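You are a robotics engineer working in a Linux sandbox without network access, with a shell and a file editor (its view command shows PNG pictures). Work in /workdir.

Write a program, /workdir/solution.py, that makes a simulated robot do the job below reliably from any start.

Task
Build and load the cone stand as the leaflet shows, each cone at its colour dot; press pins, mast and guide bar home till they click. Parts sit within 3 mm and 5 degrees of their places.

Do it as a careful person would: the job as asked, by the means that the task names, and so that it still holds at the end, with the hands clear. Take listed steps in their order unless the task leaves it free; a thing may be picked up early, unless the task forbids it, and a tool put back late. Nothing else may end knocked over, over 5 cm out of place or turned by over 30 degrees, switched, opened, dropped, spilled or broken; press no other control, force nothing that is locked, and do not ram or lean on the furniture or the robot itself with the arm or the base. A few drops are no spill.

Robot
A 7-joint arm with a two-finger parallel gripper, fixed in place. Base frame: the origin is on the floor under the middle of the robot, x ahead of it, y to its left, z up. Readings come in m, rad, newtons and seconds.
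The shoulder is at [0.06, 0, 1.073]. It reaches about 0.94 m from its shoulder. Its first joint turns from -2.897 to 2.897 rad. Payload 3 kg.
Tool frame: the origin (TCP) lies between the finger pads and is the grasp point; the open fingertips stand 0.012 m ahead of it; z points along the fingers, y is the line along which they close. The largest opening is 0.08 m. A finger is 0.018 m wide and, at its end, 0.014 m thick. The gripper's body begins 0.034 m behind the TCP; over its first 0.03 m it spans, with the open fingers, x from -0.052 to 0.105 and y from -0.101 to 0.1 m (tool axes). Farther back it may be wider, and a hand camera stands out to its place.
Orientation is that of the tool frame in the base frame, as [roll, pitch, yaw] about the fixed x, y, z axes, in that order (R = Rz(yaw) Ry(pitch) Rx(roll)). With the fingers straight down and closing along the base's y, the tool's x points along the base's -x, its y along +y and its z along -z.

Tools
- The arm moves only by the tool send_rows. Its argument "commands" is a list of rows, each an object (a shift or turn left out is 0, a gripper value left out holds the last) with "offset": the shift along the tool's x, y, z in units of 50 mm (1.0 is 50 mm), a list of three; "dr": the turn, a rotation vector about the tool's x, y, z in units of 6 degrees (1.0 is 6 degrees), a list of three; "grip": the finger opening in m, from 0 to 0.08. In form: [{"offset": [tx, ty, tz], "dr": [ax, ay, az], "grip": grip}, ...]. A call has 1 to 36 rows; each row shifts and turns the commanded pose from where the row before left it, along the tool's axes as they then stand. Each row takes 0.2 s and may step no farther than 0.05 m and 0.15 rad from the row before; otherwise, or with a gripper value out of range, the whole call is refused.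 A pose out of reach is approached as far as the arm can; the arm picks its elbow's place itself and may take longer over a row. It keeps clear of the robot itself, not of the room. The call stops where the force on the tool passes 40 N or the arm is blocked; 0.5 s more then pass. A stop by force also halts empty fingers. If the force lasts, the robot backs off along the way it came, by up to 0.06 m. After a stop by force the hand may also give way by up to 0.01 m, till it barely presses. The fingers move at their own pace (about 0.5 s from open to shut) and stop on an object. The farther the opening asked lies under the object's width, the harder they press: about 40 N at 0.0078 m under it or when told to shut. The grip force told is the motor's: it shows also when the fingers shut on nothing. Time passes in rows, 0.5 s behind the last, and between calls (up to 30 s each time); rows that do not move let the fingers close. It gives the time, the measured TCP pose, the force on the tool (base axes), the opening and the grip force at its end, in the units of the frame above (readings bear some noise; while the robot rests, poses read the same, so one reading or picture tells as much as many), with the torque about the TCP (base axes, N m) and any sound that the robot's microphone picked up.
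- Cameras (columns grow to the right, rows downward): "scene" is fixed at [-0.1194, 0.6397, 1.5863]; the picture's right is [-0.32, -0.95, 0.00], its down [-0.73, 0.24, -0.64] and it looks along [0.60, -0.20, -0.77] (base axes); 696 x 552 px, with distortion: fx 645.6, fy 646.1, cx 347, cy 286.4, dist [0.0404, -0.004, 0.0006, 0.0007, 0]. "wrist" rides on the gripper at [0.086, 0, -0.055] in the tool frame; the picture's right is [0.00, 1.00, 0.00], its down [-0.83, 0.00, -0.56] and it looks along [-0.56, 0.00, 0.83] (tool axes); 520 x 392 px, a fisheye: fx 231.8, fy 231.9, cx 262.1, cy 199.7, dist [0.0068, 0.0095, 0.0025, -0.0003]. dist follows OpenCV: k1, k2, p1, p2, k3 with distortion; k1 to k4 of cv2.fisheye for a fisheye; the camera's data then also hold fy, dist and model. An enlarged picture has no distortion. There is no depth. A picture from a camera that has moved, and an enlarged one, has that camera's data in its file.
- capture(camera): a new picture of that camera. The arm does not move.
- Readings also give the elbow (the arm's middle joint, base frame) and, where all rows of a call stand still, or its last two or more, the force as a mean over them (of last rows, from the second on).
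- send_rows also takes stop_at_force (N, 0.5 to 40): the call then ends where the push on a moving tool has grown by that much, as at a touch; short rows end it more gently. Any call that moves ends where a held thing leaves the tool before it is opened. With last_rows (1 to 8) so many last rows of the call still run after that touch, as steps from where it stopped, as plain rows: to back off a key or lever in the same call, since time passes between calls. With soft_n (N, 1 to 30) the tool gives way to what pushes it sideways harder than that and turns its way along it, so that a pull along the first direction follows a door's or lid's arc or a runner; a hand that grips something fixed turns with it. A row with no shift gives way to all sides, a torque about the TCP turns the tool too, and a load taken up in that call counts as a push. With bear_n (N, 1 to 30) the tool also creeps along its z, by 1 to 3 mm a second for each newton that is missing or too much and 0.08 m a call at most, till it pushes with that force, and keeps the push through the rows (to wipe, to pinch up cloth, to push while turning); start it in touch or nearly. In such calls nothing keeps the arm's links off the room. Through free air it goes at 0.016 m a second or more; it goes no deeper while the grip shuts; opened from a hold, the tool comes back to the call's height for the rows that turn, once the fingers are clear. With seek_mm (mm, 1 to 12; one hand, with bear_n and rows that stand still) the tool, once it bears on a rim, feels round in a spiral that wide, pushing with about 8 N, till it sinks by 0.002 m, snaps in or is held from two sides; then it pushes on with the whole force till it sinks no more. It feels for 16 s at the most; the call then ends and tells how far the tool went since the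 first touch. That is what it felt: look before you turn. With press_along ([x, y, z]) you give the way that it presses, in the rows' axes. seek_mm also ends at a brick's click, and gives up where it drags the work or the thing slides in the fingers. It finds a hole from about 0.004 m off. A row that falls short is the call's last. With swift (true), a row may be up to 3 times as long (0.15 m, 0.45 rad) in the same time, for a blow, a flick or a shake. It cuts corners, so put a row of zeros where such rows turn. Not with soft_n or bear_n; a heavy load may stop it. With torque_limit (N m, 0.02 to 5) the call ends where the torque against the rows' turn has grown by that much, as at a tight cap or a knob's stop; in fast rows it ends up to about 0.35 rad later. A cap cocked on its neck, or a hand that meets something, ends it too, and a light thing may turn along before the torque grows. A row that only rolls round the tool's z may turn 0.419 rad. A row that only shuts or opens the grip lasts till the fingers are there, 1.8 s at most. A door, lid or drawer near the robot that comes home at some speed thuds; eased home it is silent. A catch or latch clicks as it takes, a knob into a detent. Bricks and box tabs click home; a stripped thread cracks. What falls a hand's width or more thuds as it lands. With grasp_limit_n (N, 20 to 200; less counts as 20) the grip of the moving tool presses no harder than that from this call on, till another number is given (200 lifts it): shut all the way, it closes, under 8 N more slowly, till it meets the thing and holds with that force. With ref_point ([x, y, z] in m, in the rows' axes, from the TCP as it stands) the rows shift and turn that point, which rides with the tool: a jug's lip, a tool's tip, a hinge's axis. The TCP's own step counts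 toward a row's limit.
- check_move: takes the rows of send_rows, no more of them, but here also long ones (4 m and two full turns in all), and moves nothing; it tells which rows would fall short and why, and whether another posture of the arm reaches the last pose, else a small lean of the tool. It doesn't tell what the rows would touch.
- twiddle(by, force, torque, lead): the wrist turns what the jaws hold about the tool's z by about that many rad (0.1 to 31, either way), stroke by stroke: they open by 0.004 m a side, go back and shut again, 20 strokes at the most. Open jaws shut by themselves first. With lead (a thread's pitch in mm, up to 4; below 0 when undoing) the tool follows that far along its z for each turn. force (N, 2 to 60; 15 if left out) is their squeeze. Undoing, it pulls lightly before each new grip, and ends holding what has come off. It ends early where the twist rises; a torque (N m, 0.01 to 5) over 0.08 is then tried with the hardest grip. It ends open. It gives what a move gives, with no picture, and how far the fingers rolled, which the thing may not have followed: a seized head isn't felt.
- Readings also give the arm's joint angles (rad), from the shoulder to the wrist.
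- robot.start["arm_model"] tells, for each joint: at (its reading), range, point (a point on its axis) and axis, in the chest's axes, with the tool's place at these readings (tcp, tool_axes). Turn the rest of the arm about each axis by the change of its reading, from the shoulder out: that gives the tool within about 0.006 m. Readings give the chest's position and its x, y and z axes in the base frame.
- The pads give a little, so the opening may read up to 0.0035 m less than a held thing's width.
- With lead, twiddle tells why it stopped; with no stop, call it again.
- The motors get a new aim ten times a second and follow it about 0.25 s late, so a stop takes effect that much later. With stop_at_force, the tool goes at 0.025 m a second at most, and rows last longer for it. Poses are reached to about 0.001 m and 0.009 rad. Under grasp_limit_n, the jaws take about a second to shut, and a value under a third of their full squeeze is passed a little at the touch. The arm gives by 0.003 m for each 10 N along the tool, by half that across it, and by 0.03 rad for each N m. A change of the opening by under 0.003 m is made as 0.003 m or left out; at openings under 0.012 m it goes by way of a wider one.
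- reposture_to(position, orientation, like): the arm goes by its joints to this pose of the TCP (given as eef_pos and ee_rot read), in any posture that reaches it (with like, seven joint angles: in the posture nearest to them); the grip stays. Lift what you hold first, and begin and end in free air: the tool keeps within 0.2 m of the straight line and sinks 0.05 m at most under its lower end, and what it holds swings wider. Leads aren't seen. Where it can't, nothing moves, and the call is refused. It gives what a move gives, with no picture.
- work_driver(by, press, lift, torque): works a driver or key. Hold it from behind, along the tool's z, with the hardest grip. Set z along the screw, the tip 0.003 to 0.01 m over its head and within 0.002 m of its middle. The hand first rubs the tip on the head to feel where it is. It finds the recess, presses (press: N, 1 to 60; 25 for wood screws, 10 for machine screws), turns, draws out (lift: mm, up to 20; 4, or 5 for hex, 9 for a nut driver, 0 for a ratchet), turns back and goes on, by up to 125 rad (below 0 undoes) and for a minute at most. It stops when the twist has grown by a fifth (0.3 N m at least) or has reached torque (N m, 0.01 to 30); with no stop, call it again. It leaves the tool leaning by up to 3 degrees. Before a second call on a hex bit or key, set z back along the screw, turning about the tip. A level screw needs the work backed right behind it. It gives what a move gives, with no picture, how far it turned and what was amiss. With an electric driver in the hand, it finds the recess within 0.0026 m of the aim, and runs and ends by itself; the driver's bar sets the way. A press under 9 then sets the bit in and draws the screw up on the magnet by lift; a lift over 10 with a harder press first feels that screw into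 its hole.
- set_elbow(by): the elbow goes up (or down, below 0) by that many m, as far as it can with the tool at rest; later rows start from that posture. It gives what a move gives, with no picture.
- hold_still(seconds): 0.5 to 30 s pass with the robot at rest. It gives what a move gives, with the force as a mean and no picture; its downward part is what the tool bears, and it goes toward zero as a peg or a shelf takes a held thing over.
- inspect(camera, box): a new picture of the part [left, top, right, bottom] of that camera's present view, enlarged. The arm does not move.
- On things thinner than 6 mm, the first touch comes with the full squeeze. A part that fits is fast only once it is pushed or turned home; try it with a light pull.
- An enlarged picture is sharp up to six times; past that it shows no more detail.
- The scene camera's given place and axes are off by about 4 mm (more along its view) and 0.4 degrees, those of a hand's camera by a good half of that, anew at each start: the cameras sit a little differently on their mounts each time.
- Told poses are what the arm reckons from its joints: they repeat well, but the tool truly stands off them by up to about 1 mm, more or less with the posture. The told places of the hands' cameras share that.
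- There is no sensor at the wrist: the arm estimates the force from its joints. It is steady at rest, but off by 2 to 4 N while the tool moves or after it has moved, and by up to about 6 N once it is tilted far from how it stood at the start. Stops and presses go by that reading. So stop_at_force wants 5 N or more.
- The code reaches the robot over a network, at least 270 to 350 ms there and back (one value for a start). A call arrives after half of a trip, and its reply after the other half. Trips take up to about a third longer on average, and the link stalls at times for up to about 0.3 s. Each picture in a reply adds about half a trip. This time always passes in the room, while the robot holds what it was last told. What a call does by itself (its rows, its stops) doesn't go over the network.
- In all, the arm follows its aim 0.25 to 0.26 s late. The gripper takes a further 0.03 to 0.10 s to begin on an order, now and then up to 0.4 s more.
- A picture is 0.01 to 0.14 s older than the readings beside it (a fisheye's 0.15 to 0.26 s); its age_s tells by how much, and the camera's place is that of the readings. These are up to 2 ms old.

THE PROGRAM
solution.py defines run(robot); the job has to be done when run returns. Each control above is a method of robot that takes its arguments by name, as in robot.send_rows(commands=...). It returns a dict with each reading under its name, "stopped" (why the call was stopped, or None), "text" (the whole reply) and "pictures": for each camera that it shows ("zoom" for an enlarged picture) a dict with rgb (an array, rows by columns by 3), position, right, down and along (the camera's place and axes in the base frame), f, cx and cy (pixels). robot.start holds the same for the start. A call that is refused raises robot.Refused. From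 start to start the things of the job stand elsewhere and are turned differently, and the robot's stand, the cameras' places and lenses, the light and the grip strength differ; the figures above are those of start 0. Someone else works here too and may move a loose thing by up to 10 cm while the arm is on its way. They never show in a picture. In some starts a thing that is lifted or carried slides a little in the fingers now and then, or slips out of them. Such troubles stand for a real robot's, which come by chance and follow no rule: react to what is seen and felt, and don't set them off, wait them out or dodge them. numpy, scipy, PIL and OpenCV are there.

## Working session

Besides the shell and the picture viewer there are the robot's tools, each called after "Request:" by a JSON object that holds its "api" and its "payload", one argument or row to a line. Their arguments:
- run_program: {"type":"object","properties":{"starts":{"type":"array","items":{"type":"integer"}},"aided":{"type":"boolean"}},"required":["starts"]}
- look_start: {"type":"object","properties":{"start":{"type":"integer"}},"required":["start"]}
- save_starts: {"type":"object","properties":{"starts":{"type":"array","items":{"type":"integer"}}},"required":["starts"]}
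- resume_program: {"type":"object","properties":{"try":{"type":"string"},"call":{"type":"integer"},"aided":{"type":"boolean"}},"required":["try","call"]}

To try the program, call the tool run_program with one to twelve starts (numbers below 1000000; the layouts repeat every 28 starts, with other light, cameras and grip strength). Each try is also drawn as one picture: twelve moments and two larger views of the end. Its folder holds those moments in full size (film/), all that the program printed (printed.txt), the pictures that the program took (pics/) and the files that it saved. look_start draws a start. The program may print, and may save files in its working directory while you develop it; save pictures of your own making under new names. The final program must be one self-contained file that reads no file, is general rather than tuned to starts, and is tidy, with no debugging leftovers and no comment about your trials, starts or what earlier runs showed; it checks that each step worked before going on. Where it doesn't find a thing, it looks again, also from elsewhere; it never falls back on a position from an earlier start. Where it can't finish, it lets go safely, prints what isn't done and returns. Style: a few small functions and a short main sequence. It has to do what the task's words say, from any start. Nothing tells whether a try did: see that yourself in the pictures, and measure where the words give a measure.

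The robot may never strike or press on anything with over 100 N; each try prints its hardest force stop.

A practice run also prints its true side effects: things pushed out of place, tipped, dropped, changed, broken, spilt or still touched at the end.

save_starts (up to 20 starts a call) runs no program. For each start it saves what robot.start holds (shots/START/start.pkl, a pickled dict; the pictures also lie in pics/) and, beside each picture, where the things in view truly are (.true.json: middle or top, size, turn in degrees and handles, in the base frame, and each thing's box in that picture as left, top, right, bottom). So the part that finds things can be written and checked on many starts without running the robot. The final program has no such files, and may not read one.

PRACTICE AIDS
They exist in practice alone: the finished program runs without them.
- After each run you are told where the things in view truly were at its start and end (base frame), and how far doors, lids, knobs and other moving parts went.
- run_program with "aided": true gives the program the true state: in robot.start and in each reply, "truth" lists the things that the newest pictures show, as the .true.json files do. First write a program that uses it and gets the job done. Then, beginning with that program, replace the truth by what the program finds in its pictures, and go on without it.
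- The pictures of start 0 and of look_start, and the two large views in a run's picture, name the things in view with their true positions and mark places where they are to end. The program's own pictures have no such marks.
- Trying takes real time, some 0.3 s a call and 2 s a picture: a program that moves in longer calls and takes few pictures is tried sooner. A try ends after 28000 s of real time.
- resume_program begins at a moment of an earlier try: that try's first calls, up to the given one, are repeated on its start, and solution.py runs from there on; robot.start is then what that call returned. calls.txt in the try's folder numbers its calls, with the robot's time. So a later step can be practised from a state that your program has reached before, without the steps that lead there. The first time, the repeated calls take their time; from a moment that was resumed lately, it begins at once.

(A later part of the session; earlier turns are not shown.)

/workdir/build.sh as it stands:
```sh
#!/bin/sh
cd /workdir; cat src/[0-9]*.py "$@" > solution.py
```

Request:
{"api": "run_program", "payload": {
  "starts": [52,80,42,50,55,77,46,47],
  "aided": true
}}

```text
start 52: the program ran to its end; ended at 697 s after 356 calls; force stops 0; side effects: none; picture: runs/063_start52/film.png
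truly, at the start (base frame, m): felt pad middle [0.668, 0.484, 0.76], turned -45.0 degrees; cone holder middle [0.561, 0.344, 0.769], turned 114.0 degrees; overlock cone middle [0.206, 0.733, 0.804], turned 148.0 degrees; felt pad middle [0.733, 0.419, 0.76], turned -45.0 degrees; cone holder middle [0.471, 0.389, 0.769], turned 47.0 degrees; overlock cone middle [0.306, 0.76, 0.804], turned 55.0 degrees; felt pad middle [0.605, 0.421, 0.76], turned -45.0 degrees; cone holder middle [0.384, 0.446, 0.769], turned -14.0 degrees; overlock cone middle [0.151, 0.639, 0.804], turned -174.0 degrees; felt pad middle [0.67, 0.356, 0.76], turned -45.0 degrees; cone holder middle [0.613, 0.152, 0.755], turned -143.0 degrees; overlock cone middle [0.194, 0.84, 0.804], turned -118.0 degrees; spool pin middle [0.244, 0.583, 0.791], turned -45.0 degrees; spool pin middle [0.279, 0.548, 0.791], turned -45.0 degrees; spool pin middle [0.315, 0.513, 0.791], turned -45.0 degrees; spool pin middle [0.35, 0.477, 0.791], turned -45.0 degrees
truly, at the end (base frame, m): felt pad middle [0.494, 0.476, 0.775], turned -63.0 degrees; overlock cone middle [0.328, 0.642, 0.834], turned 123.0 degrees; felt pad middle [0.438, 0.533, 0.775], turned 33.0 degrees; overlock cone middle [0.383, 0.586, 0.834], turned 86.0 degrees; felt pad middle [0.384, 0.587, 0.775], turned -4.0 degrees; overlock cone middle [0.438, 0.533, 0.834], turned 174.0 degrees; felt pad middle [0.328, 0.642, 0.775], turned 21.0 degrees; overlock cone middle [0.493, 0.477, 0.834], turned -120.0 degrees; guide mast middle [0.452, 0.6, 0.86], turned -45.0 degrees; thread guide bar middle [0.452, 0.6, 0.967], turned 135.0 degrees; cone stand base middle [0.423, 0.571, 0.765], turned -45.0 degrees; cone stand kit board middle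 [0.421, 0.569, 0.757], turned -45.0 degrees
The stand is built and loaded.

start 80: the program ran to its end; ended at 764 s after 395 calls; force stops 0; side effects: none; picture: runs/063_start80/film.png
truly, at the start (base frame, m): felt pad middle [0.668, 0.484, 0.76], turned -45.0 degrees; cone holder middle [0.561, 0.344, 0.769], turned 114.0 degrees; overlock cone middle [0.206, 0.733, 0.804], turned 148.0 degrees; felt pad middle [0.733, 0.419, 0.76], turned -45.0 degrees; cone holder middle [0.471, 0.389, 0.769], turned 47.0 degrees; overlock cone middle [0.306, 0.76, 0.804], turned 55.0 degrees; felt pad middle [0.605, 0.421, 0.76], turned -45.0 degrees; cone holder middle [0.384, 0.446, 0.769], turned -14.0 degrees; overlock cone middle [0.151, 0.639, 0.804], turned -174.0 degrees; felt pad middle [0.67, 0.356, 0.76], turned -45.0 degrees; cone holder middle [0.613, 0.152, 0.755], turned -143.0 degrees; overlock cone middle [0.194, 0.84, 0.804], turned -118.0 degrees; spool pin middle [0.244, 0.583, 0.791], turned -45.0 degrees; spool pin middle [0.279, 0.548, 0.791], turned -45.0 degrees; spool pin middle [0.315, 0.513, 0.791], turned -45.0 degrees; spool pin middle [0.35, 0.477, 0.791], turned -45.0 degrees
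truly, at the end (base frame, m): felt pad middle [0.494, 0.477, 0.775], turned 51.0 degrees; overlock cone middle [0.328, 0.643, 0.834], turned 137.0 degrees; felt pad middle [0.438, 0.532, 0.775], turned 54.0 degrees; overlock cone middle [0.384, 0.587, 0.834], turned 75.0 degrees; felt pad middle [0.384, 0.587, 0.775], turned -13.0 degrees; overlock cone middle [0.439, 0.532, 0.834], turned 163.0 degrees; felt pad middle [0.328, 0.642, 0.775], turned 12.0 degrees; overlock cone middle [0.494, 0.477, 0.834], turned -118.0 degrees; guide mast middle [0.452, 0.601, 0.86], turned -45.0 degrees; thread guide bar middle [0.452, 0.601, 0.967], turned 136.0 degrees; cone stand base middle [0.423, 0.571, 0.765], turned -45.0 degrees; cone stand kit board middle [0.421, 0.569, 0.757], turned -45.0 degrees
The stand is built and loaded.

start 42: the program ran to its end; ended at 854 s after 443 calls; force stops 0; side effects: none; picture: runs/063_start42/film.png
truly, at the start (base frame, m): felt pad middle [0.633, 0.378, 0.76], turned -45.0 degrees; cone holder middle [0.52, 0.278, 0.769], turned 134.0 degrees; overlock cone middle [0.088, 0.556, 0.804], turned -32.0 degrees; felt pad middle [0.698, 0.313, 0.76], turned -45.0 degrees; cone holder middle [0.531, 0.194, 0.769], turned 31.0 degrees; overlock cone middle [0.308, 0.689, 0.804], turned 6.0 degrees; felt pad middle [0.569, 0.315, 0.76], turned -45.0 degrees; cone holder middle [0.494, 0.232, 0.769], turned 40.0 degrees; overlock cone middle [0.206, 0.6, 0.804], turned -172.0 degrees; felt pad middle [0.634, 0.25, 0.76], turned -45.0 degrees; cone holder middle [0.65, 0.115, 0.755], turned -133.0 degrees; overlock cone middle [0.158, 0.755, 0.804], turned 122.0 degrees; spool pin middle [0.209, 0.477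, 0.791], turned -45.0 degrees; spool pin middle [0.244, 0.442, 0.791], turned -45.0 degrees; spool pin middle [0.279, 0.407, 0.791], turned -45.0 degrees; spool pin middle [0.315, 0.371, 0.791], turned -45.0 degrees
truly, at the end (base frame, m): felt pad middle [0.459, 0.37, 0.775], turned -55.0 degrees; overlock cone middle [0.293, 0.536, 0.834], turned -33.0 degrees; felt pad middle [0.404, 0.425, 0.775], turned 34.0 degrees; overlock cone middle [0.349, 0.481, 0.834], turned 2.0 degrees; felt pad middle [0.349, 0.48, 0.775], turned -3.0 degrees; overlock cone middle [0.403, 0.425, 0.834], turned -165.0 degrees; felt pad middle [0.293, 0.536, 0.775], turned 37.0 degrees; overlock cone middle [0.459, 0.37, 0.834], turned 96.0 degrees; guide mast middle [0.417, 0.494, 0.86], turned 134.0 degrees; thread guide bar middle [0.417, 0.494, 0.967], turned 134.0 degrees; cone stand base middle [0.387, 0.465, 0.765], turned -45.0 degrees; cone stand kit board middle [0.385, 0.463, 0.757], turned -45.0 degrees
The stand is built and loaded.

start 50: the program ran to its end; ended at 661 s after 341 calls; force stops 0; side effects: none; picture: runs/063_start50/film.png
truly, at the start (base frame, m): felt pad middle [0.703, 0.449, 0.76], turned -45.0 degrees; cone holder middle [0.445, 0.393, 0.769], turned 129.0 degrees; overlock cone middle [0.101, 0.692, 0.804], turned -128.0 degrees; felt pad middle [0.769, 0.384, 0.76], turned -45.0 degrees; cone holder middle [0.616, 0.316, 0.769], turned -166.0 degrees; overlock cone middle [0.332, 0.743, 0.804], turned -45.0 degrees; felt pad middle [0.64, 0.385, 0.76], turned -45.0 degrees; cone holder middle [0.578, 0.356, 0.769], turned -141.0 degrees; overlock cone middle [0.23, 0.633, 0.804], turned 84.0 degrees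; felt pad middle [0.705, 0.32, 0.76], turned -45.0 degrees; cone holder middle [0.689, 0.226, 0.769], turned 4.0 degrees; overlock cone middle [0.235, 0.81, 0.804], turned 17.0 degrees; spool pin middle [0.279, 0.548, 0.791], turned -45.0 degrees; spool pin middle [0.315, 0.513, 0.791], turned -45.0 degrees; spool pin middle [0.35, 0.477, 0.791], turned -45.0 degrees; spool pin middle [0.385, 0.442, 0.791], turned -45.0 degrees
truly, at the end (base frame, m): felt pad middle [0.474, 0.496, 0.775], turned -42.0 degrees; overlock cone middle [0.364, 0.608, 0.834], turned -142.0 degrees; felt pad middle [0.53, 0.442, 0.775], turned 16.0 degrees; overlock cone middle [0.418, 0.551, 0.834], turned -30.0 degrees; felt pad middle [0.418, 0.552, 0.775], turned -10.0 degrees; overlock cone middle [0.474, 0.496, 0.834], turned 60.0 degrees; felt pad middle [0.363, 0.607, 0.775], turned 6.0 degrees; overlock cone middle [0.528, 0.441, 0.834], turned 21.0 degrees; guide mast middle [0.487, 0.565, 0.86], turned -45.0 degrees; thread guide bar middle [0.487, 0.565, 0.967], turned -45.0 degrees; cone stand base middle [0.458, 0.536, 0.765], turned -45.0 degrees; cone stand kit board middle [0.456, 0.534, 0.757], turned -45.0 degrees
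The stand is built and loaded.

start 55: the program ran to its end; ended at 802 s after 399 calls; force stops 0; side effects: none; picture: runs/063_start55/film.png
truly, at the start (base frame, m): felt pad middle [0.703, 0.378, 0.76], turned -45.0 degrees; cone holder middle [0.513, 0.248, 0.769], turned -173.0 degrees; overlock cone middle [0.112, 0.638, 0.804], turned 49.0 degrees; felt pad middle [0.769, 0.313, 0.76], turned -45.0 degrees; cone holder middle [0.773, 0.415, 0.76], turned -153.0 degrees; overlock cone middle [0.332, 0.672, 0.804], turned -45.0 degrees; felt pad middle [0.64, 0.315, 0.76], turned -45.0 degrees; cone holder middle [0.589, 0.224, 0.769], turned 60.0 degrees; overlock cone middle [0.278, 0.61, 0.804], turned -89.0 degrees; felt pad middle [0.705, 0.25, 0.76], turned -45.0 degrees; cone holder middle [0.687, 0.171, 0.769], turned 164.0 degrees; overlock cone middle [0.311, 0.762, 0.804], turned 102.0 degrees; spool pin middle [0.279, 0.477, 0.791], turned -45.0 degrees; spool pin middle [0.315, 0.442, 0.791], turned -45.0 degrees; spool pin middle [0.35, 0.407, 0.791], turned -45.0 degrees; spool pin middle [0.385, 0.371, 0.791], turned -45.0 degrees
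truly, at the end (base frame, m): felt pad middle [0.529, 0.371, 0.775], turned -8.0 degrees; overlock cone middle [0.363, 0.536, 0.834], turned 31.0 degrees; felt pad middle [0.473, 0.426, 0.775], turned 19.0 degrees; overlock cone middle [0.418, 0.481, 0.834], turned -28.0 degrees; felt pad middle [0.419, 0.481, 0.775], turned -2.0 degrees; overlock cone middle [0.473, 0.426, 0.834], turned -116.0 degrees; felt pad middle [0.363, 0.536, 0.775], turned 20.0 degrees; overlock cone middle [0.528, 0.371, 0.834], turned 112.0 degrees; guide mast middle [0.487, 0.494, 0.86], turned 135.0 degrees; thread guide bar middle [0.487, 0.494, 0.967], turned -45.0 degrees; cone stand base middle [0.458, 0.465, 0.765], turned -45.0 degrees; cone stand kit board middle [0.456, 0.463, 0.757], turned -45.0 degrees
The stand is built and loaded.

start 77: the program ran to its end; ended at 908 s after 445 calls; force stops 0; side effects: none; picture: runs/063_start77/film.png
truly, at the start (base frame, m): felt pad middle [0.633, 0.52, 0.76], turned -45.0 degrees; cone holder middle [0.367, 0.496, 0.769], turned -141.0 degrees; overlock cone middle [0.025, 0.773, 0.804], turned 92.0 degrees; felt pad middle [0.698, 0.455, 0.76], turned -45.0 degrees; cone holder middle [0.613, 0.598, 0.769], turned 53.0 degrees; overlock cone middle [0.179, 0.779, 0.804], turned 38.0 degrees; felt pad middle [0.569, 0.456, 0.76], turned -45.0 degrees; cone holder middle [0.534, 0.357, 0.769], turned 4.0 degrees; overlock cone middle [0.165, 0.667, 0.804], turned 42.0 degrees; felt pad middle [0.634, 0.391, 0.76], turned -45.0 degrees; cone holder middle [0.505, 0.239, 0.765], turned -86.0 degrees; overlock cone middle [0.123, 0.839, 0.804], turned -171.0 degrees; spool pin middle [0.208, 0.619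, 0.791], turned -45.0 degrees; spool pin middle [0.244, 0.583, 0.791], turned -45.0 degrees; spool pin middle [0.279, 0.548, 0.791], turned -45.0 degrees; spool pin middle [0.315, 0.513, 0.791], turned -45.0 degrees
truly, at the end (base frame, m): felt pad middle [0.458, 0.511, 0.775], turned -99.0 degrees; overlock cone middle [0.292, 0.679, 0.834], turned 73.0 degrees; felt pad middle [0.404, 0.567, 0.775], turned 36.0 degrees; cone holder middle [0.458, 0.512, 0.799], turned 54.0 degrees; overlock cone middle [0.347, 0.622, 0.834], turned 31.0 degrees; felt pad middle [0.348, 0.623, 0.775], turned -17.0 degrees; overlock cone middle [0.404, 0.567, 0.834], turned 6.0 degrees; felt pad middle [0.293, 0.678, 0.775], turned 55.0 degrees; overlock cone middle [0.457, 0.513, 0.834], turned -168.0 degrees; guide mast middle [0.417, 0.636, 0.86], turned -45.0 degrees; thread guide bar middle [0.417, 0.636, 0.967], turned 135.0 degrees; cone stand base middle [0.387, 0.607, 0.765], turned -45.0 degrees; cone stand kit board middle [0.385, 0.605, 0.757], turned -45.0 degrees
The stand is built and loaded.

start 46: the program ran to its end; ended at 668 s after 353 calls; force stops 0; side effects: none; picture: runs/063_start46/film.png
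truly, at the start (base frame, m): felt pad middle [0.703, 0.449, 0.76], turned -45.0 degrees; cone holder middle [0.452, 0.405, 0.769], turned 91.0 degrees; overlock cone middle [0.246, 0.724, 0.804], turned -59.0 degrees; felt pad middle [0.769, 0.384, 0.76], turned -45.0 degrees; cone holder middle [0.509, 0.34, 0.769], turned -45.0 degrees; overlock cone middle [0.348, 0.776, 0.804], turned -90.0 degrees; felt pad middle [0.64, 0.385, 0.76], turned -45.0 degrees; cone holder middle [0.619, 0.284, 0.769], turned -93.0 degrees; overlock cone middle [0.189, 0.609, 0.804], turned 87.0 degrees; felt pad middle [0.705, 0.32, 0.76], turned -45.0 degrees; cone holder middle [0.656, 0.197, 0.769], turned -42.0 degrees; overlock cone middle [0.242, 0.851, 0.804], turned 158.0 degrees; spool pin middle [0.279, 0.548, 0.791], turned -45.0 degrees; spool pin middle [0.315, 0.513, 0.791], turned -45.0 degrees; spool pin middle [0.35, 0.477, 0.791], turned -45.0 degrees; spool pin middle [0.385, 0.442, 0.791], turned -45.0 degrees
truly, at the end (base frame, m): felt pad middle [0.474, 0.497, 0.775], turned -46.0 degrees; overlock cone middle [0.364, 0.607, 0.834], turned -66.0 degrees; felt pad middle [0.53, 0.441, 0.775], turned 3.0 degrees; overlock cone middle [0.418, 0.553, 0.834], turned -67.0 degrees; felt pad middle [0.419, 0.552, 0.775], turned -11.0 degrees; overlock cone middle [0.475, 0.496, 0.834], turned 54.0 degrees; felt pad middle [0.363, 0.607, 0.775], turned 19.0 degrees; overlock cone middle [0.529, 0.443, 0.834], turned 161.0 degrees; guide mast middle [0.487, 0.565, 0.86], turned -45.0 degrees; thread guide bar middle [0.487, 0.565, 0.967], turned -45.0 degrees; cone stand base middle [0.458, 0.536, 0.765], turned -45.0 degrees; cone stand kit board middle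 [0.456, 0.534, 0.757], turned -45.0 degrees
The stand is built and loaded.

start 47: the program ran to its end; ended at 896 s after 460 calls; force stops 0; side effects: none; picture: runs/063_start47/film.png
truly, at the start (base frame, m): felt pad middle [0.739, 0.343, 0.76], turned -45.0 degrees; cone holder middle [0.471, 0.322, 0.769], turned 52.0 degrees; overlock cone middle [0.25, 0.591, 0.804], turned -134.0 degrees; felt pad middle [0.804, 0.278, 0.76], turned -45.0 degrees; cone holder middle [0.544, 0.233, 0.769], turned -45.0 degrees; overlock cone middle [0.352, 0.598, 0.804], turned -154.0 degrees; felt pad middle [0.675, 0.279, 0.76], turned -45.0 degrees; cone holder middle [0.634, 0.178, 0.769], turned -128.0 degrees; overlock cone middle [0.233, 0.466, 0.804], turned 41.0 degrees; felt pad middle [0.74, 0.214, 0.76], turned -45.0 degrees; cone holder middle [0.69, 0.117, 0.769], turned -164.0 degrees; overlock cone middle [0.324, 0.716, 0.804], turned -86.0 degrees; spool pin middle [0.315, 0.442, 0.791], turned -45.0 degrees; spool pin middle [0.35, 0.407, 0.791], turned -45.0 degrees; spool pin middle [0.385, 0.371, 0.791], turned -45.0 degrees; spool pin middle [0.421, 0.336, 0.791], turned -45.0 degrees
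truly, at the end (base frame, m): felt pad middle [0.564, 0.334, 0.775], turned -143.0 degrees; overlock cone middle [0.398, 0.502, 0.834], turned -122.0 degrees; felt pad middle [0.51, 0.39, 0.775], turned -50.0 degrees; overlock cone middle [0.455, 0.445, 0.834], turned -171.0 degrees; felt pad middle [0.455, 0.446, 0.775], turned -4.0 degrees; overlock cone middle [0.509, 0.39, 0.834], turned -23.0 degrees; felt pad middle [0.399, 0.501, 0.775], turned 20.0 degrees; overlock cone middle [0.564, 0.336, 0.834], turned -127.0 degrees; guide mast middle [0.523, 0.459, 0.86], turned -45.0 degrees; thread guide bar middle [0.523, 0.459, 0.967], turned 135.0 degrees; cone stand base middle [0.493, 0.43, 0.765], turned -45.0 degrees; cone stand kit board middle [0.491, 0.428, 0.757], turned -45.0 degrees
The stand is built and loaded.
```

```bash
cd /workdir; python3 w/ev.py 063 2>&1 | cut -c1-230 | head -120; for s in 52 80; do grep -A9 "PICK guid" runs/063_start$s/notes.txt | head -9 | cut -c1-200; done
```

```text
== 063_start42 The stand is built and loaded.
   [132] TROUBLE the fingers shut on nothing
         felt(328,39,-11|0^154) -> felt(327,39,-11|0^154) 0.68
== 063_start46 The stand is built and loaded.
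== 063_start47 The stand is built and loaded.
   [37] PICK pin(-35,-102,21|0^136) [43] STOPPED stopped in row 4: the held thing
         pin(-35,-102,21|0^136) -> pin(-35,-101,21|0^20) 0.69
   [352] PICK mast(166,129,83|0^173) [359] STOPPED stopped in row 4: the held thin
         mast(166,129,83|0^173) -> mast(164,129,83|0^-119) 0.67
         mast(223,-107,-16|91^180) -> mast(218,-99,-18|90^180) 0.32
== 063_start50 The stand is built and loaded.
== 063_start52 The stand is built and loaded.
   [220] PICK guid(39,171,-1|0^6) cost 17.26 rise 5 -170 22
       [229] pick q 0.44 [-1.2  0.4  0.2] 0.1693
       [232] grip 0.0125 31.0 [-0.4  0.4  0.6]
       [236] hand q 0.45 0.45 [0.6 0.1 3.2] [ 1.  -0.3  3.3] [0.7 0.9 0.4] 0.0113 30.8
       [243] check q 0.44 [ 0.7 -0.2 -0.8] [ 0.1 -1.  57.3]
== 063_start55 The stand is built and loaded.
   [193] TROUBLE it is no longer where it was
         hold(285,-55,-12|0^0) -> hold(283,-51,-2|0^64) 0.72
== 063_start77 The stand is built and loaded.
   [193] PICK mast(166,129,83|0^-114) cost 7.57 rise 0 179 60
       [196] pick q 0.55 [ 0.4  1.1 -0.1] 0.323
       [199] grip 0.008 39.7 [-0.  -0.1 -0.4]
       [203] hand q 0.50 0.50 [ 2.7  0.1 -0.9] [ 1.9 -0.2  0.4] [ 0.1 -0.6 -0.1] 0.008 40.0
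       [210] check q 0.33 [ 1.1  0.7 -1.2] [57.3 -0.2  1. ]
   [244] PICK teal(-200,-98,33|0^-60) [250] STOPPED stopped in row 7: the held thin
         teal(-200,-98,33|0^-60) -> teal(-201,-99,33|0^79) 0.70
   [358] PICK mast(181,-90,-16|90^-0) cost 5.19 rise 11 0 30
       [361] pick q 0.47 [ 1.4 -0.2 -0.3] 0.3587
       [364] grip 0.0074 39.9 [-0.5  0.6 -2.7]
       [368] hand q 0.62 0.62 [ 1.9 -0.1 -0.3] [ 1.6 -0.5  0.3] [ 0.3 -0.2  0. ] 0.0074 40.0
       [380] down 0.9 of 0.0 [0.5 0.1] [-1.1, 1.9, 1.2] False -180 60
       [387] check q 0.41 [0.4 0.8 0.1] [ 0.  -0.2 57.3]
== 063_start80 The stand is built and loaded.
   [209] PICK guid(39,171,-1|0^7) cost 16.62 rise 3 -173 10
       [218] pick q 0.46 [-1.3  0.1 -0.6] 0.3405
       [221] grip 0.0112 40.1 [-0.1 -0.8 -0.1]
       [224] hand q 0.39 0.39 [-0.3  0.2 -1.1] [-0.2 -0.2 -1.1] [1.  0.3 0.2] 0.0112 39.7
       [231] check q 0.43 [0.9 0.4 0. ] [-0.6  0.5 57.3]
   [247] PICK purp(-266,-22,33|0^-78) [253] STOPPED stopped in row 4: the held thin
         purp(-266,-22,33|0^-78) -> purp(-268,-22,33|0^149) 0.70
[220] PICK guid(39,171,-1|0^6) cost 17.26 rise 5 -170 22
[225] doubt q 0.48
[229] pick q 0.44 [-1.2  0.4  0.2] 0.1693
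[232] grip 0.0125 31.0 [-0.4  0.4  0.6]
[236] hand q 0.45 0.45 [0.6 0.1 3.2] [ 1.  -0.3  3.3] [0.7 0.9 0.4] 0.0113 30.8
[243] check q 0.44 [ 0.7 -0.2 -0.8] [ 0.1 -1.  57.3]
[243] PICK purp(-266,-22,33|0^-8) cost 0.00 rise 0 131 0
[245] pick q 0.69 [-0.2  0.4  0.2] 0.4609
[248] grip 0.0451 30.6 [-0.4  0.1  0.2]
[209] PICK guid(39,171,-1|0^7) cost 16.62 rise 3 -173 10
[214] doubt q 0.51
[218] pick q 0.46 [-1.3  0.1 -0.6] 0.3405
[221] grip 0.0112 40.1 [-0.1 -0.8 -0.1]
[224] hand q 0.39 0.39 [-0.3  0.2 -1.1] [-0.2 -0.2 -1.1] [1.  0.3 0.2] 0.0112 39.7
[231] check q 0.43 [0.9 0.4 0. ] [-0.6  0.5 57.3]
[231] PICK teal(-240,-128,33|0^99) cost 0.00 rise 0 128 0
[233] pick q 0.69 [-0.2  0.1 -0. ] 0.3343
[236] grip 0.0445 40.2 [ 0.  -0.2 -0.3]
```

```bash
cd /workdir && awk -F'[][]' '$2>=108 && $2<=200' runs/063_start42/notes.txt | grep -v settle | cut -c1-170 | head -50; grep -n "stock" runs/063_start55/notes.txt | cut -c1-700; awk -F'[][]' '$2>=183 && $2<=195' runs/063_start55/notes.txt | cut -c1-170; cat runs/06[3]*/notes.txt runs/05[2-9]*/notes.txt | grep -c EMPTY; grep -l "shut on nothing" runs/0[56]*/notes.txt
```

```text
[110]   EMPTY 0.0525
[113]   STOPPED stopped in row 2: the held thing left the tool; the commanded pose is now the measured one
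[116]   EMPTY 0.0511
[119]   STOPPED stopped in row 3: the held thing left the tool; the commanded pose is now the measured one
[122]   EMPTY 0.05
[125]   STOPPED stopped in row 4: the held thing left the tool; the commanded pose is now the measured one
[128]   EMPTY 0.0496
[132] TROUBLE the fingers shut on nothing
[170] found 
[170] PICK felt(326,39,-11|0^62) cost 0.69 rise 0 62 0
[172] pick q 0.72 [-0.   1.   0.1] 0.0968
[175] grip 0.0522 2.0 [ 0.3  0.3 -0.1]
[176]   STOPPED stopped in row 14: the held thing left the tool; the commanded pose is now the measured one
[178] hand q 0.50 0.50 [ 0.3 -0.1  5.5] [ 0.1 -0.1  5.5] [ 0.3 -1.3 -0. ] 0.0522 1.4
[183] down 31.9 of 31.2 [0.4 0.1] [0.0, -0.8, -1.7] False 135 2
[187] check q 0.73 [0.1 0.1 0.4] [-0.   0.1 57.3]
[187] PICK felt(236,39,-11|0^167) cost 0.69 rise 0 77 0
[189] pick q 0.74 [-1.2  0.8  0.2] 0.1289
[192]   STOPPED stopped in row 2: the held thing left the tool; the commanded pose is now the measured one
[193] grip 0.0518 1.5 [-0.5  0.8 -0.2]
[195] hand q 0.61 0.61 [-0.3 -0.   1. ] [-0.3 -0.   1. ] [ 0.1  0.1 -0. ] 0.0518 2.3
[197] down 31.7 of 31.6 [0.3 0.3] [-1.2, -1.1, -0.3] False 120 1
2:[20] stock pin(15,-101,20|0^72) pin(-134,-101,20|0^172) pin(-35,-102,21|0^162) pin(-85,-102,21|0^-157) felt(328,39,-11|0^116) felt(236,39,-11|0^152) felt(235,129,-11|0^-66) felt(328,129,-11|0^116) hold(193,-98,-2|0^39) hold(371,-29,-2|0^-98) hold(264,-61,-2|0^28) hold(260,204,-12|0^68) purp(-367,-106,33|0^-99) yell(-235,74,33|0^152) teal(-230,-8,33|0^144) red(-314,123,33|0^-77) mast(166,129,83|1^141) guid(-30,136,-0|10^-0)
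[183]     settle 0.75 [-0.8 -0.1 -0. ]
[184] down 4.7 of 4.5 [ 0.  -0.3] [-0.8, -0.3, 0.6] False 120 1
[188] check q 0.46 [-0.  -0.5  1.1] [ 0.3 -0.2 57.3]
[188] PICK hold(371,-29,-2|0^-98) cost 0.13 rise 0 53 0
[190] doubt q 0.02
[193] pick q 0.06 [ 2.3 -0.4 -4.5] 3.1899
[193] TROUBLE it is no longer where it was
22
runs/057_start264/notes.txt
runs/063_start42/notes.txt
```

```bash
cd /workdir && cat w/inj.py && ./build.sh w/dbg.py w/inj.py && cp -r src old/src_063 && du -sh runs && df -h . | tail -1
```

```text
_INJECT=dict(pin=0.1,pad=0.08,holder=0.08,cone=0.2,mast=0.7,bar=0.3); _MOST=3
18G	runs
/dev/vda        252G   20G   63G  24% /
```

Request:
{"api": "run_program", "payload": {
  "starts": [43,45,48,51,53,54,70,108],
  "aided": true
}}

```text
start 43: the program ran to its end; ended at 1041 s after 547 calls; force stops 0; side effects: none; picture: runs/064_start43/film.png
truly, at the start (base frame, m): felt pad middle [0.703, 0.378, 0.76], turned -45.0 degrees; cone holder middle [0.489, 0.263, 0.769], turned 174.0 degrees; overlock cone middle [0.104, 0.646, 0.804], turned 137.0 degrees; felt pad middle [0.769, 0.313, 0.76], turned -45.0 degrees; cone holder middle [0.554, 0.234, 0.769], turned -30.0 degrees; overlock cone middle [0.319, 0.627, 0.804], turned 15.0 degrees; felt pad middle [0.64, 0.315, 0.76], turned -45.0 degrees; cone holder middle [0.604, 0.262, 0.769], turned -43.0 degrees; overlock cone middle [0.211, 0.605, 0.804], turned 65.0 degrees; felt pad middle [0.705, 0.25, 0.76], turned -45.0 degrees; cone holder middle [0.655, 0.154, 0.769], turned 154.0 degrees; overlock cone middle [0.304, 0.74, 0.804], turned -106.0 degrees; spool pin middle [0.279, 0.477, 0.791], turned -45.0 degrees; spool pin middle [0.315, 0.442, 0.791],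 turned -45.0 degrees; spool pin middle [0.35, 0.407, 0.791], turned -45.0 degrees; spool pin middle [0.385, 0.371, 0.791], turned -45.0 degrees
truly, at the end (base frame, m): felt pad middle [0.529, 0.371, 0.775], turned -59.0 degrees; overlock cone middle [0.363, 0.537, 0.834], turned 105.0 degrees; felt pad middle [0.474, 0.426, 0.775], turned 24.0 degrees; overlock cone middle [0.419, 0.481, 0.834], turned 32.0 degrees; felt pad middle [0.419, 0.481, 0.775], turned 0.0 degrees; overlock cone middle [0.474, 0.427, 0.834], turned 25.0 degrees; felt pad middle [0.363, 0.536, 0.775], turned 7.0 degrees; overlock cone middle [0.53, 0.37, 0.834], turned -63.0 degrees; guide mast middle [0.487, 0.494, 0.86], turned 136.0 degrees; thread guide bar middle [0.487, 0.494, 0.967], turned -45.0 degrees; cone stand base middle [0.458, 0.465, 0.765], turned -45.0 degrees; cone stand kit board middle [0.456, 0.463, 0.757], turned -45.0 degrees
The stand is built and loaded.

start 45: the program ran to its end; ended at 1475 s after 760 calls; force stops 0; side effects: none; picture: runs/064_start45/film.png
truly, at the start (base frame, m): felt pad middle [0.704, 0.378, 0.76], turned -45.0 degrees; cone holder middle [0.519, 0.247, 0.769], turned 117.0 degrees; overlock cone middle [0.13, 0.641, 0.804], turned 60.0 degrees; felt pad middle [0.769, 0.313, 0.76], turned -45.0 degrees; cone holder middle [0.587, 0.273, 0.769], turned -67.0 degrees; overlock cone middle [0.394, 0.691, 0.804], turned -144.0 degrees; felt pad middle [0.64, 0.315, 0.76], turned -45.0 degrees; cone holder middle [0.447, 0.318, 0.769], turned 127.0 degrees; overlock cone middle [0.199, 0.559, 0.804], turned -89.0 degrees; felt pad middle [0.705, 0.25, 0.76], turned -45.0 degrees; cone holder middle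 [0.673, 0.137, 0.769], turned -156.0 degrees; overlock cone middle [0.204, 0.741, 0.804], turned -54.0 degrees; spool pin middle [0.279, 0.477, 0.791], turned -45.0 degrees; spool pin middle [0.315, 0.442, 0.791], turned -45.0 degrees; spool pin middle [0.35, 0.407, 0.791], turned -45.0 degrees; spool pin middle [0.385, 0.371, 0.791], turned -45.0 degrees
truly, at the end (base frame, m): felt pad middle [0.529, 0.371, 0.775], turned -8.0 degrees; overlock cone middle [0.365, 0.535, 0.834], turned 38.0 degrees; felt pad middle [0.474, 0.426, 0.775], turned 21.0 degrees; overlock cone middle [0.419, 0.483, 0.834], turned -111.0 degrees; felt pad middle [0.419, 0.481, 0.775], turned -9.0 degrees; overlock cone middle [0.474, 0.426, 0.834], turned -117.0 degrees; felt pad middle [0.364, 0.536, 0.775], turned 6.0 degrees; overlock cone middle [0.528, 0.37, 0.834], turned -131.0 degrees; guide mast middle [0.487, 0.494, 0.86], turned 135.0 degrees; thread guide bar middle [0.487, 0.494, 0.967], turned -45.0 degrees; cone stand base middle [0.458, 0.465, 0.765], turned -45.0 degrees; cone stand kit board middle [0.456, 0.463, 0.757], turned -45.0 degrees
The stand is built and loaded.

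start 48: the program ran to its end; ended at 1044 s after 468 calls; force stops 0; side effects: stand holder on the floor; picture: runs/064_start48/film.png
truly, at the start (base frame, m): felt pad middle [0.633, 0.378, 0.76], turned -45.0 degrees; cone holder middle [0.375, 0.311, 0.769], turned -45.0 degrees; overlock cone middle [0.207, 0.697, 0.804], turned -75.0 degrees; felt pad middle [0.698, 0.313, 0.76], turned -45.0 degrees; cone holder middle [0.415, 0.276, 0.769], turned -110.0 degrees; overlock cone middle [0.286, 0.65, 0.804], turned 135.0 degrees; felt pad middle [0.569, 0.315, 0.76], turned -45.0 degrees; cone holder middle [0.501, 0.223, 0.769], turned 5.0 degrees; overlock cone middle [0.166, 0.561, 0.804], turned 56.0 degrees; felt pad middle [0.634, 0.25, 0.76], turned -45.0 degrees; cone holder middle [0.523, 0.148, 0.769], turned -48.0 degrees; overlock cone middle [0.23, 0.82, 0.804], turned -33.0 degrees; spool pin middle [0.209, 0.477, 0.791], turned -45.0 degrees; spool pin middle [0.244, 0.442, 0.791], turned -45.0 degrees; spool pin middle [0.279, 0.407, 0.791], turned -45.0 degrees; spool pin middle [0.315, 0.371, 0.791], turned -45.0 degrees
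truly, at the end (base frame, m): felt pad middle [0.458, 0.371, 0.775], turned -147.0 degrees; cone holder middle [0.403, 0.425, 0.799], turned -15.0 degrees; overlock cone middle [0.207, 0.697, 0.804], turned -75.0 degrees; felt pad middle [0.403, 0.426, 0.775], turned 27.0 degrees; cone holder middle [0.348, 0.48, 0.799], turned -129.0 degrees; overlock cone middle [0.286, 0.65, 0.804], turned 135.0 degrees; felt pad middle [0.348, 0.48, 0.775], turned 31.0 degrees; cone holder middle [0.293, 0.536, 0.799], turned 31.0 degrees; overlock cone middle [0.166, 0.561, 0.804], turned 56.0 degrees; felt pad middle [0.292, 0.536, 0.775], turned 39.0 degrees; cone holder middle [0.328, 0.398, 0.015], turned -171.0 degrees; overlock cone middle [0.23, 0.82, 0.804], turned -33.0 degrees; spool pin middle [0.348, 0.481, 0.798], turned -49.0 degrees; spool pin middle [0.293, 0.536, 0.797], turned -47.0 degrees; spool pin middle [0.458, 0.371, 0.799], turned 60.0 degrees; spool pin middle [0.403, 0.426, 0.799], turned -60.0 degrees
Stopped (holder: it is not in sight and within reach). Not fitted: holder, purple cone, yellow cone, teal cone, red cone, mast, guide bar

start 51: the program ran to its end; ended at 1319 s after 672 calls; force stops 0; side effects: none; picture: runs/064_start51/film.png
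truly, at the start (base frame, m): felt pad middle [0.562, 0.449, 0.76], turned -45.0 degrees; cone holder middle [0.465, 0.32, 0.769], turned -80.0 degrees; overlock cone middle [0.033, 0.756, 0.804], turned -173.0 degrees; felt pad middle [0.627, 0.384, 0.76], turned -45.0 degrees; cone holder middle [0.275, 0.405, 0.769], turned 121.0 degrees; overlock cone middle [0.163, 0.682, 0.804], turned 107.0 degrees; felt pad middle [0.499, 0.385, 0.76], turned -45.0 degrees; cone holder middle [0.359, 0.324, 0.769], turned 137.0 degrees; overlock cone middle [0.025, 0.609, 0.804], turned -33.0 degrees; felt pad middle [0.564, 0.32, 0.76], turned -45.0 degrees; cone holder middle [0.484, 0.127, 0.764], turned -137.0 degrees; overlock cone middle [0.131, 0.821, 0.804], turned -150.0 degrees; spool pin middle [0.138, 0.548, 0.791], turned -45.0 degrees; spool pin middle [0.173, 0.513, 0.791], turned -45.0 degrees; spool pin middle [0.209, 0.477, 0.791], turned -45.0 degrees; spool pin middle [0.244, 0.442, 0.791], turned -45.0 degrees
truly, at the end (base frame, m): felt pad middle [0.277, 0.55, 0.825], turned -59.0 degrees; cone holder middle [0.465, 0.32, 0.769], turned -80.0 degrees; overlock cone middle [0.033, 0.756, 0.804], turned -173.0 degrees; felt pad middle [0.222, 0.607, 0.775], turned 21.0 degrees; cone holder middle [0.275, 0.405, 0.769], turned 121.0 degrees; overlock cone middle [0.163, 0.682, 0.804], turned 107.0 degrees; felt pad middle [0.281, 0.566, 0.798], turned -13.0 degrees; cone holder middle [0.359, 0.324, 0.769], turned 137.0 degrees; overlock cone middle [0.025, 0.609, 0.804], turned -33.0 degrees; felt pad middle [0.278, 0.55, 0.834], turned 35.0 degrees; cone holder middle [0.484, 0.127, 0.764], turned -137.0 degrees; overlock cone middle [0.131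, 0.821, 0.804], turned -150.0 degrees; spool pin middle [0.332, 0.497, 0.798], turned -60.0 degrees; spool pin middle [0.277, 0.551, 0.798], turned -44.0 degrees; spool pin middle [0.222, 0.607, 0.798], turned -48.0 degrees; spool pin middle [0.388, 0.441, 0.799], turned -58.0 degrees
Stopped (pin: it is not where it was put; it is not in sight and within reach; it is no longer where it was; the fingers met something). Not fitted: pin, felt pad, felt pad, felt pad, holder, holder, holder, holder, purple cone, yellow cone, teal cone, red cone, mast, guide bar

start 53: the program ran to its end; ended at 576 s after 294 calls; force stops 0; side effects: stand pin on the floor; picture: runs/064_start53/film.png
truly, at the start (base frame, m): felt pad middle [0.633, 0.378, 0.76], turned -45.0 degrees; cone holder middle [0.599, 0.472, 0.769], turned 123.0 degrees; overlock cone middle [0.124, 0.627, 0.804], turned -137.0 degrees; felt pad middle [0.698, 0.313, 0.76], turned -45.0 degrees; cone holder middle [0.463, 0.219, 0.769], turned -110.0 degrees; overlock cone middle [0.208, 0.662, 0.804], turned 163.0 degrees; felt pad middle [0.569, 0.315, 0.76], turned -45.0 degrees; cone holder middle [0.566, 0.219, 0.769], turned -113.0 degrees; overlock cone middle [0.117, 0.521, 0.804], turned 177.0 degrees; felt pad middle [0.634, 0.25, 0.76], turned -45.0 degrees; cone holder middle [0.337, 0.32, 0.769], turned 180.0 degrees; overlock cone middle [0.181, 0.779, 0.804], turned 138.0 degrees; spool pin middle [0.209, 0.477, 0.791], turned -45.0 degrees; spool pin middle [0.244, 0.442, 0.791], turned -45.0 degrees; spool pin middle [0.279, 0.407, 0.791], turned -45.0 degrees; spool pin middle [0.315, 0.371, 0.791], turned -45.0 degrees
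truly, at the end (base frame, m): felt pad middle [0.633, 0.378, 0.76], turned -45.0 degrees; cone holder middle [0.599, 0.472, 0.769], turned 123.0 degrees; overlock cone middle [0.124, 0.627, 0.804], turned -137.0 degrees; felt pad middle [0.698, 0.313, 0.76], turned -45.0 degrees; cone holder middle [0.463, 0.219, 0.769], turned -110.0 degrees; overlock cone middle [0.208, 0.662, 0.804], turned 163.0 degrees; felt pad middle [0.569, 0.315, 0.76], turned -45.0 degrees; cone holder middle [0.566, 0.219, 0.769], turned -113.0 degrees; overlock cone middle [0.117, 0.521, 0.804], turned 177.0 degrees; felt pad middle [0.634, 0.25, 0.76], turned -45.0 degrees; cone holder middle [0.337, 0.32, 0.769], turned 180.0 degrees; overlock cone middle [0.181, 0.779, 0.804], turned 138.0 degrees; spool pin middle [0.404, 0.426, 0.799], turned -90.0 degrees; spool pin middle [0.293, 0.536, 0.798], turned -58.0 degrees; spool pin middle [0.176, 0.426, 0.004], turned -62.0 degrees; spool pin middle [0.348, 0.481, 0.798], turned -45.0 degrees
Stopped (pin: it is not in sight and within reach). Not fitted: pin, felt pad, felt pad, felt pad, felt pad, holder, holder, holder, holder, purple cone, yellow cone, teal cone, red cone, mast, guide bar

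start 54: the program ran to its end; ended at 1012 s after 535 calls; force stops 0; side effects: none; picture: runs/064_start54/film.png
truly, at the start (base frame, m): felt pad middle [0.703, 0.378, 0.76], turned -45.0 degrees; cone holder middle [0.445, 0.311, 0.769], turned -45.0 degrees; overlock cone middle [0.179, 0.64, 0.804], turned 133.0 degrees; felt pad middle [0.769, 0.313, 0.76], turned -45.0 degrees; cone holder middle [0.559, 0.271, 0.769], turned -49.0 degrees; overlock cone middle [0.358, 0.769, 0.804], turned -88.0 degrees; felt pad middle [0.64, 0.315, 0.76], turned -45.0 degrees; cone holder middle [0.601, 0.235, 0.769], turned -91.0 degrees; overlock cone middle [0.269, 0.595, 0.804], turned -72.0 degrees; felt pad middle [0.705, 0.25, 0.76], turned -45.0 degrees; cone holder middle [0.649, 0.163, 0.769], turned 173.0 degrees; overlock cone middle [0.214, 0.733, 0.804], turned -79.0 degrees; spool pin middle [0.279, 0.477, 0.791], turned -45.0 degrees; spool pin middle [0.315, 0.442, 0.791], turned -45.0 degrees; spool pin middle [0.35, 0.407, 0.791], turned -45.0 degrees; spool pin middle [0.385, 0.371, 0.791], turned -45.0 degrees
truly, at the end (base frame, m): felt pad middle [0.474, 0.426, 0.775], turned 53.0 degrees; overlock cone middle [0.365, 0.536, 0.834], turned 110.0 degrees; felt pad middle [0.53, 0.371, 0.775], turned 11.0 degrees; overlock cone middle [0.42, 0.481, 0.834], turned -74.0 degrees; felt pad middle [0.419, 0.481, 0.775], turned -9.0 degrees; overlock cone middle [0.475, 0.425, 0.834], turned -72.0 degrees; felt pad middle [0.363, 0.536, 0.775], turned 30.0 degrees; overlock cone middle [0.529, 0.371, 0.834], turned -114.0 degrees; guide mast middle [0.487, 0.494, 0.86], turned 135.0 degrees; thread guide bar middle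 [0.487, 0.494, 0.967], turned -45.0 degrees; cone stand base middle [0.458, 0.465, 0.765], turned -45.0 degrees; cone stand kit board middle [0.456, 0.463, 0.757], turned -45.0 degrees
The stand is built and loaded.

start 70: the program ran to its end; ended at 844 s after 431 calls; force stops 0; side effects: none; picture: runs/064_start70/film.png
truly, at the start (base frame, m): felt pad middle [0.633, 0.378, 0.76], turned -45.0 degrees; cone holder middle [0.52, 0.278, 0.769], turned 134.0 degrees; overlock cone middle [0.088, 0.556, 0.804], turned -32.0 degrees; felt pad middle [0.698, 0.313, 0.76], turned -45.0 degrees; cone holder middle [0.531, 0.194, 0.769], turned 31.0 degrees; overlock cone middle [0.308, 0.689, 0.804], turned 6.0 degrees; felt pad middle [0.569, 0.315, 0.76], turned -45.0 degrees; cone holder middle [0.494, 0.232, 0.769], turned 40.0 degrees; overlock cone middle [0.206, 0.6, 0.804], turned -172.0 degrees; felt pad middle [0.634, 0.25, 0.76], turned -45.0 degrees; cone holder middle [0.65, 0.115, 0.755], turned -133.0 degrees; overlock cone middle [0.158, 0.755, 0.804], turned 122.0 degrees; spool pin middle [0.209, 0.477, 0.791], turned -45.0 degrees; spool pin middle [0.244, 0.442, 0.791], turned -45.0 degrees; spool pin middle [0.279, 0.407, 0.791], turned -45.0 degrees; spool pin middle [0.315, 0.371, 0.791], turned -45.0 degrees
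truly, at the end (base frame, m): felt pad middle [0.458, 0.371, 0.775], turned -153.0 degrees; overlock cone middle [0.293, 0.536, 0.834], turned -37.0 degrees; felt pad middle [0.403, 0.426, 0.775], turned 40.0 degrees; overlock cone middle [0.349, 0.482, 0.834], turned -9.0 degrees; felt pad middle [0.348, 0.482, 0.775], turned -4.0 degrees; overlock cone middle [0.403, 0.426, 0.834], turned -176.0 degrees; felt pad middle [0.293, 0.536, 0.775], turned 25.0 degrees; overlock cone middle [0.458, 0.371, 0.834], turned 90.0 degrees; guide mast middle [0.417, 0.494, 0.86], turned 136.0 degrees; thread guide bar middle [0.417, 0.494, 0.967], turned 136.0 degrees; cone stand base middle [0.387, 0.465, 0.765], turned -45.0 degrees; cone stand kit board middle [0.385, 0.463, 0.757], turned -45.0 degrees
The stand is built and loaded.

start 108: the program ran to its end; ended at 1091 s after 565 calls; force stops 0; side effects: none; picture: runs/064_start108/film.png
truly, at the start (base frame, m): felt pad middle [0.668, 0.484, 0.76], turned -45.0 degrees; cone holder middle [0.561, 0.344, 0.769], turned 114.0 degrees; overlock cone middle [0.206, 0.733, 0.804], turned 148.0 degrees; felt pad middle [0.733, 0.419, 0.76], turned -45.0 degrees; cone holder middle [0.471, 0.389, 0.769], turned 47.0 degrees; overlock cone middle [0.306, 0.76, 0.804], turned 55.0 degrees; felt pad middle [0.605, 0.421, 0.76], turned -45.0 degrees; cone holder middle [0.384, 0.446, 0.769], turned -14.0 degrees; overlock cone middle [0.151, 0.639, 0.804], turned -174.0 degrees; felt pad middle [0.67, 0.356, 0.76], turned -45.0 degrees; cone holder middle [0.613, 0.152, 0.755], turned -143.0 degrees; overlock cone middle [0.194, 0.84, 0.804], turned -118.0 degrees; spool pin middle [0.244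, 0.583, 0.791], turned -45.0 degrees; spool pin middle [0.279, 0.548, 0.791], turned -45.0 degrees; spool pin middle [0.315, 0.513, 0.791], turned -45.0 degrees; spool pin middle [0.35, 0.477, 0.791], turned -45.0 degrees
truly, at the end (base frame, m): felt pad middle [0.494, 0.477, 0.775], turned -65.0 degrees; overlock cone middle [0.33, 0.642, 0.834], turned 135.0 degrees; felt pad middle [0.438, 0.532, 0.775], turned 36.0 degrees; overlock cone middle [0.383, 0.589, 0.834], turned 78.0 degrees; felt pad middle [0.384, 0.587, 0.775], turned -15.0 degrees; overlock cone middle [0.44, 0.532, 0.834], turned 165.0 degrees; felt pad middle [0.329, 0.642, 0.775], turned 14.0 degrees; overlock cone middle [0.495, 0.479, 0.834], turned -117.0 degrees; guide mast middle [0.452, 0.6, 0.86], turned -45.0 degrees; thread guide bar middle [0.452, 0.6, 0.967], turned 135.0 degrees; cone stand base middle [0.423, 0.571, 0.765], turned -45.0 degrees; cone stand kit board middle [0.421, 0.569, 0.757], turned -45.0 degrees
The stand is built and loaded.
```

```bash
cd /workdir && awk -F'[][]' '$2>=95' runs/064_start51/notes.txt | grep -v "settle\|EMPTY\| press " | cut -c1-175 | head -120
```

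```text
[95] check q 0.75 [-0.3  0.2  1.7] [ 0.3  0.4 57.3]
[95] PICK felt(328,39,-11|0^102) cost 0.70 rise 0 72 0
[97] pick q 0.72 [-1.4  1.6  0.5] 0.2674
[100]   STOPPED stopped in row 3: the held thing left the tool; the commanded pose is now the measured one
[101] grip 0.0516 2.0 [-0.3  0.1 -0.1]
[101]   INJECT 8 of 21
[102]   STOPPED injected
[102] TROUBLE the arm was stopped on its way
[142] found 
[142] PICK felt(328,128,-11|0^107) cost 0.71 rise 0 47 0
[144] pick q 0.69 [-1.2  2.1  0.6] 0.2917
[147]   STOPPED stopped in row 4: the held thing left the tool; the commanded pose is now the measured one
[148] grip 0.052 1.4 [ 0.5 -0.1 -0.2]
[148]   INJECT 2 of 27
[149]   STOPPED injected
[149] TROUBLE the arm was stopped on its way
[191] found 
[191] PICK felt(327,129,-11|0^99) cost 0.71 rise 0 54 0
[193] pick q 0.68 [-0.4  0.9  0.5] 0.2298
[196] grip 0.0522 0.8 [-0.5 -0.7 -0.2]
[200] hand q 0.46 0.58 [ 2.   0.  -1.3] [ 2.1 -0.1 -1.3] [ 0.6  0.7 -0. ] 0.0522 0.7
[202] down 32.6 of 32.3 [-0.6  0.2] [1.9, -2.2, 1.9] False 120 1
[206] check q 0.73 [-0.4  0.1  0.2] [-0.1  0.2 57.3]
[206] PICK felt(229,30,-3|0^125) cost 1.11 rise 0 65 0
[208] pick q 0.71 [-0.3  0.7  0.3] 0.5656
[211] grip 0.0532 3.3 [0.2 0.4 0.1]
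[215] hand q 0.45 0.49 [ 2.1 -0.1 -1.3] [ 2.3 -0.  -1.3] [-0.1  0.8 -0. ] 0.0532 3.7
[220]   STOPPED stopped in row 3: the held thing left the tool; the commanded pose is now the measured one
[220] down 34.0 of 32.1 [0.4 1.6] [0.8, -1.3, 0.9] False 120 1
[224] check q 0.05 [-5.7 -1.3 -1. ] [-1.   1.7 57.3]
[224] TROUBLE it is not where it was put
[270] found 
[270] PICK felt(236,129,-11|0^-160) cost 1.32 rise 0 140 10
[272] pick q 0.68 [-1.5  0.6  0.5] 0.2078
[275] grip 0.0524 1.3 [-0.2  0.3  0.8]
[277] hand q 0.61 0.61 [-0.1  0.  -0.4] [-0.1  0.  -0.4] [-0.1 -0.2  0. ] 0.0524 1.7
[282] down 48.3 of 31.6 [-0.1  2.1] [0.2, -1.3, 0.9] False 120 9
[286] check q 0.06 [ 3.4 -2.9 -1. ] [-0.7  2.7 57.2]
[286] TROUBLE it is not where it was put
[338] found 
[338] PICK felt(-85,57,-4|32^90) cost 2.58 rise 7 77 22
[340] pick q 0.71 [-0.4  0.5  0.6] 0.1183
[343] grip 0.0502 1.3 [ 0.5 -0.2 -0.3]
[346] hand q 0.59 0.59 [ 0.5  0.1 -0.1] [ 0.6  0.  -0.1] [ 0.2  0.4 -0. ] 0.0502 1.2
[350] down 56.2 of 26.0 [-0.1  1.2] [1.6, -1.3, 1.9] False 135 9
[354] check q 0.04 [-5.8 -2.  -0.2] [-1.6  0.  57.3]
[354] TROUBLE it is not where it was put
[388] found 
[388] TROUBLE it is not in sight and within reach
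[434] found 
[434] PICK pin(-38,-1,22|175^125) cost 7.51 rise 0 -85 46
[436] doubt q 0.21
[439] pick q 0.16 [-5.8 -6.  -3.1] 3.3284
[439] TROUBLE it is no longer where it was
[492] found 
[492] PICK pin(-38,-1,27|2^-37) cost 1.61 rise 0 113 2
[494] doubt q 0.41
[497] pick q 0.45 [-0.2 -0.2  0.7] 0.1788
[499] TROUBLE the fingers met something
[551] found 
[551] TROUBLE it is not in sight and within reach
[597] found 
[597] TROUBLE it is not in sight and within reach
[625] found 
[625] TROUBLE it is not in sight and within reach
[671] found 
[671] TROUBLE it is not in sight and within reach
[671] END Traceback (most recent call last):
```

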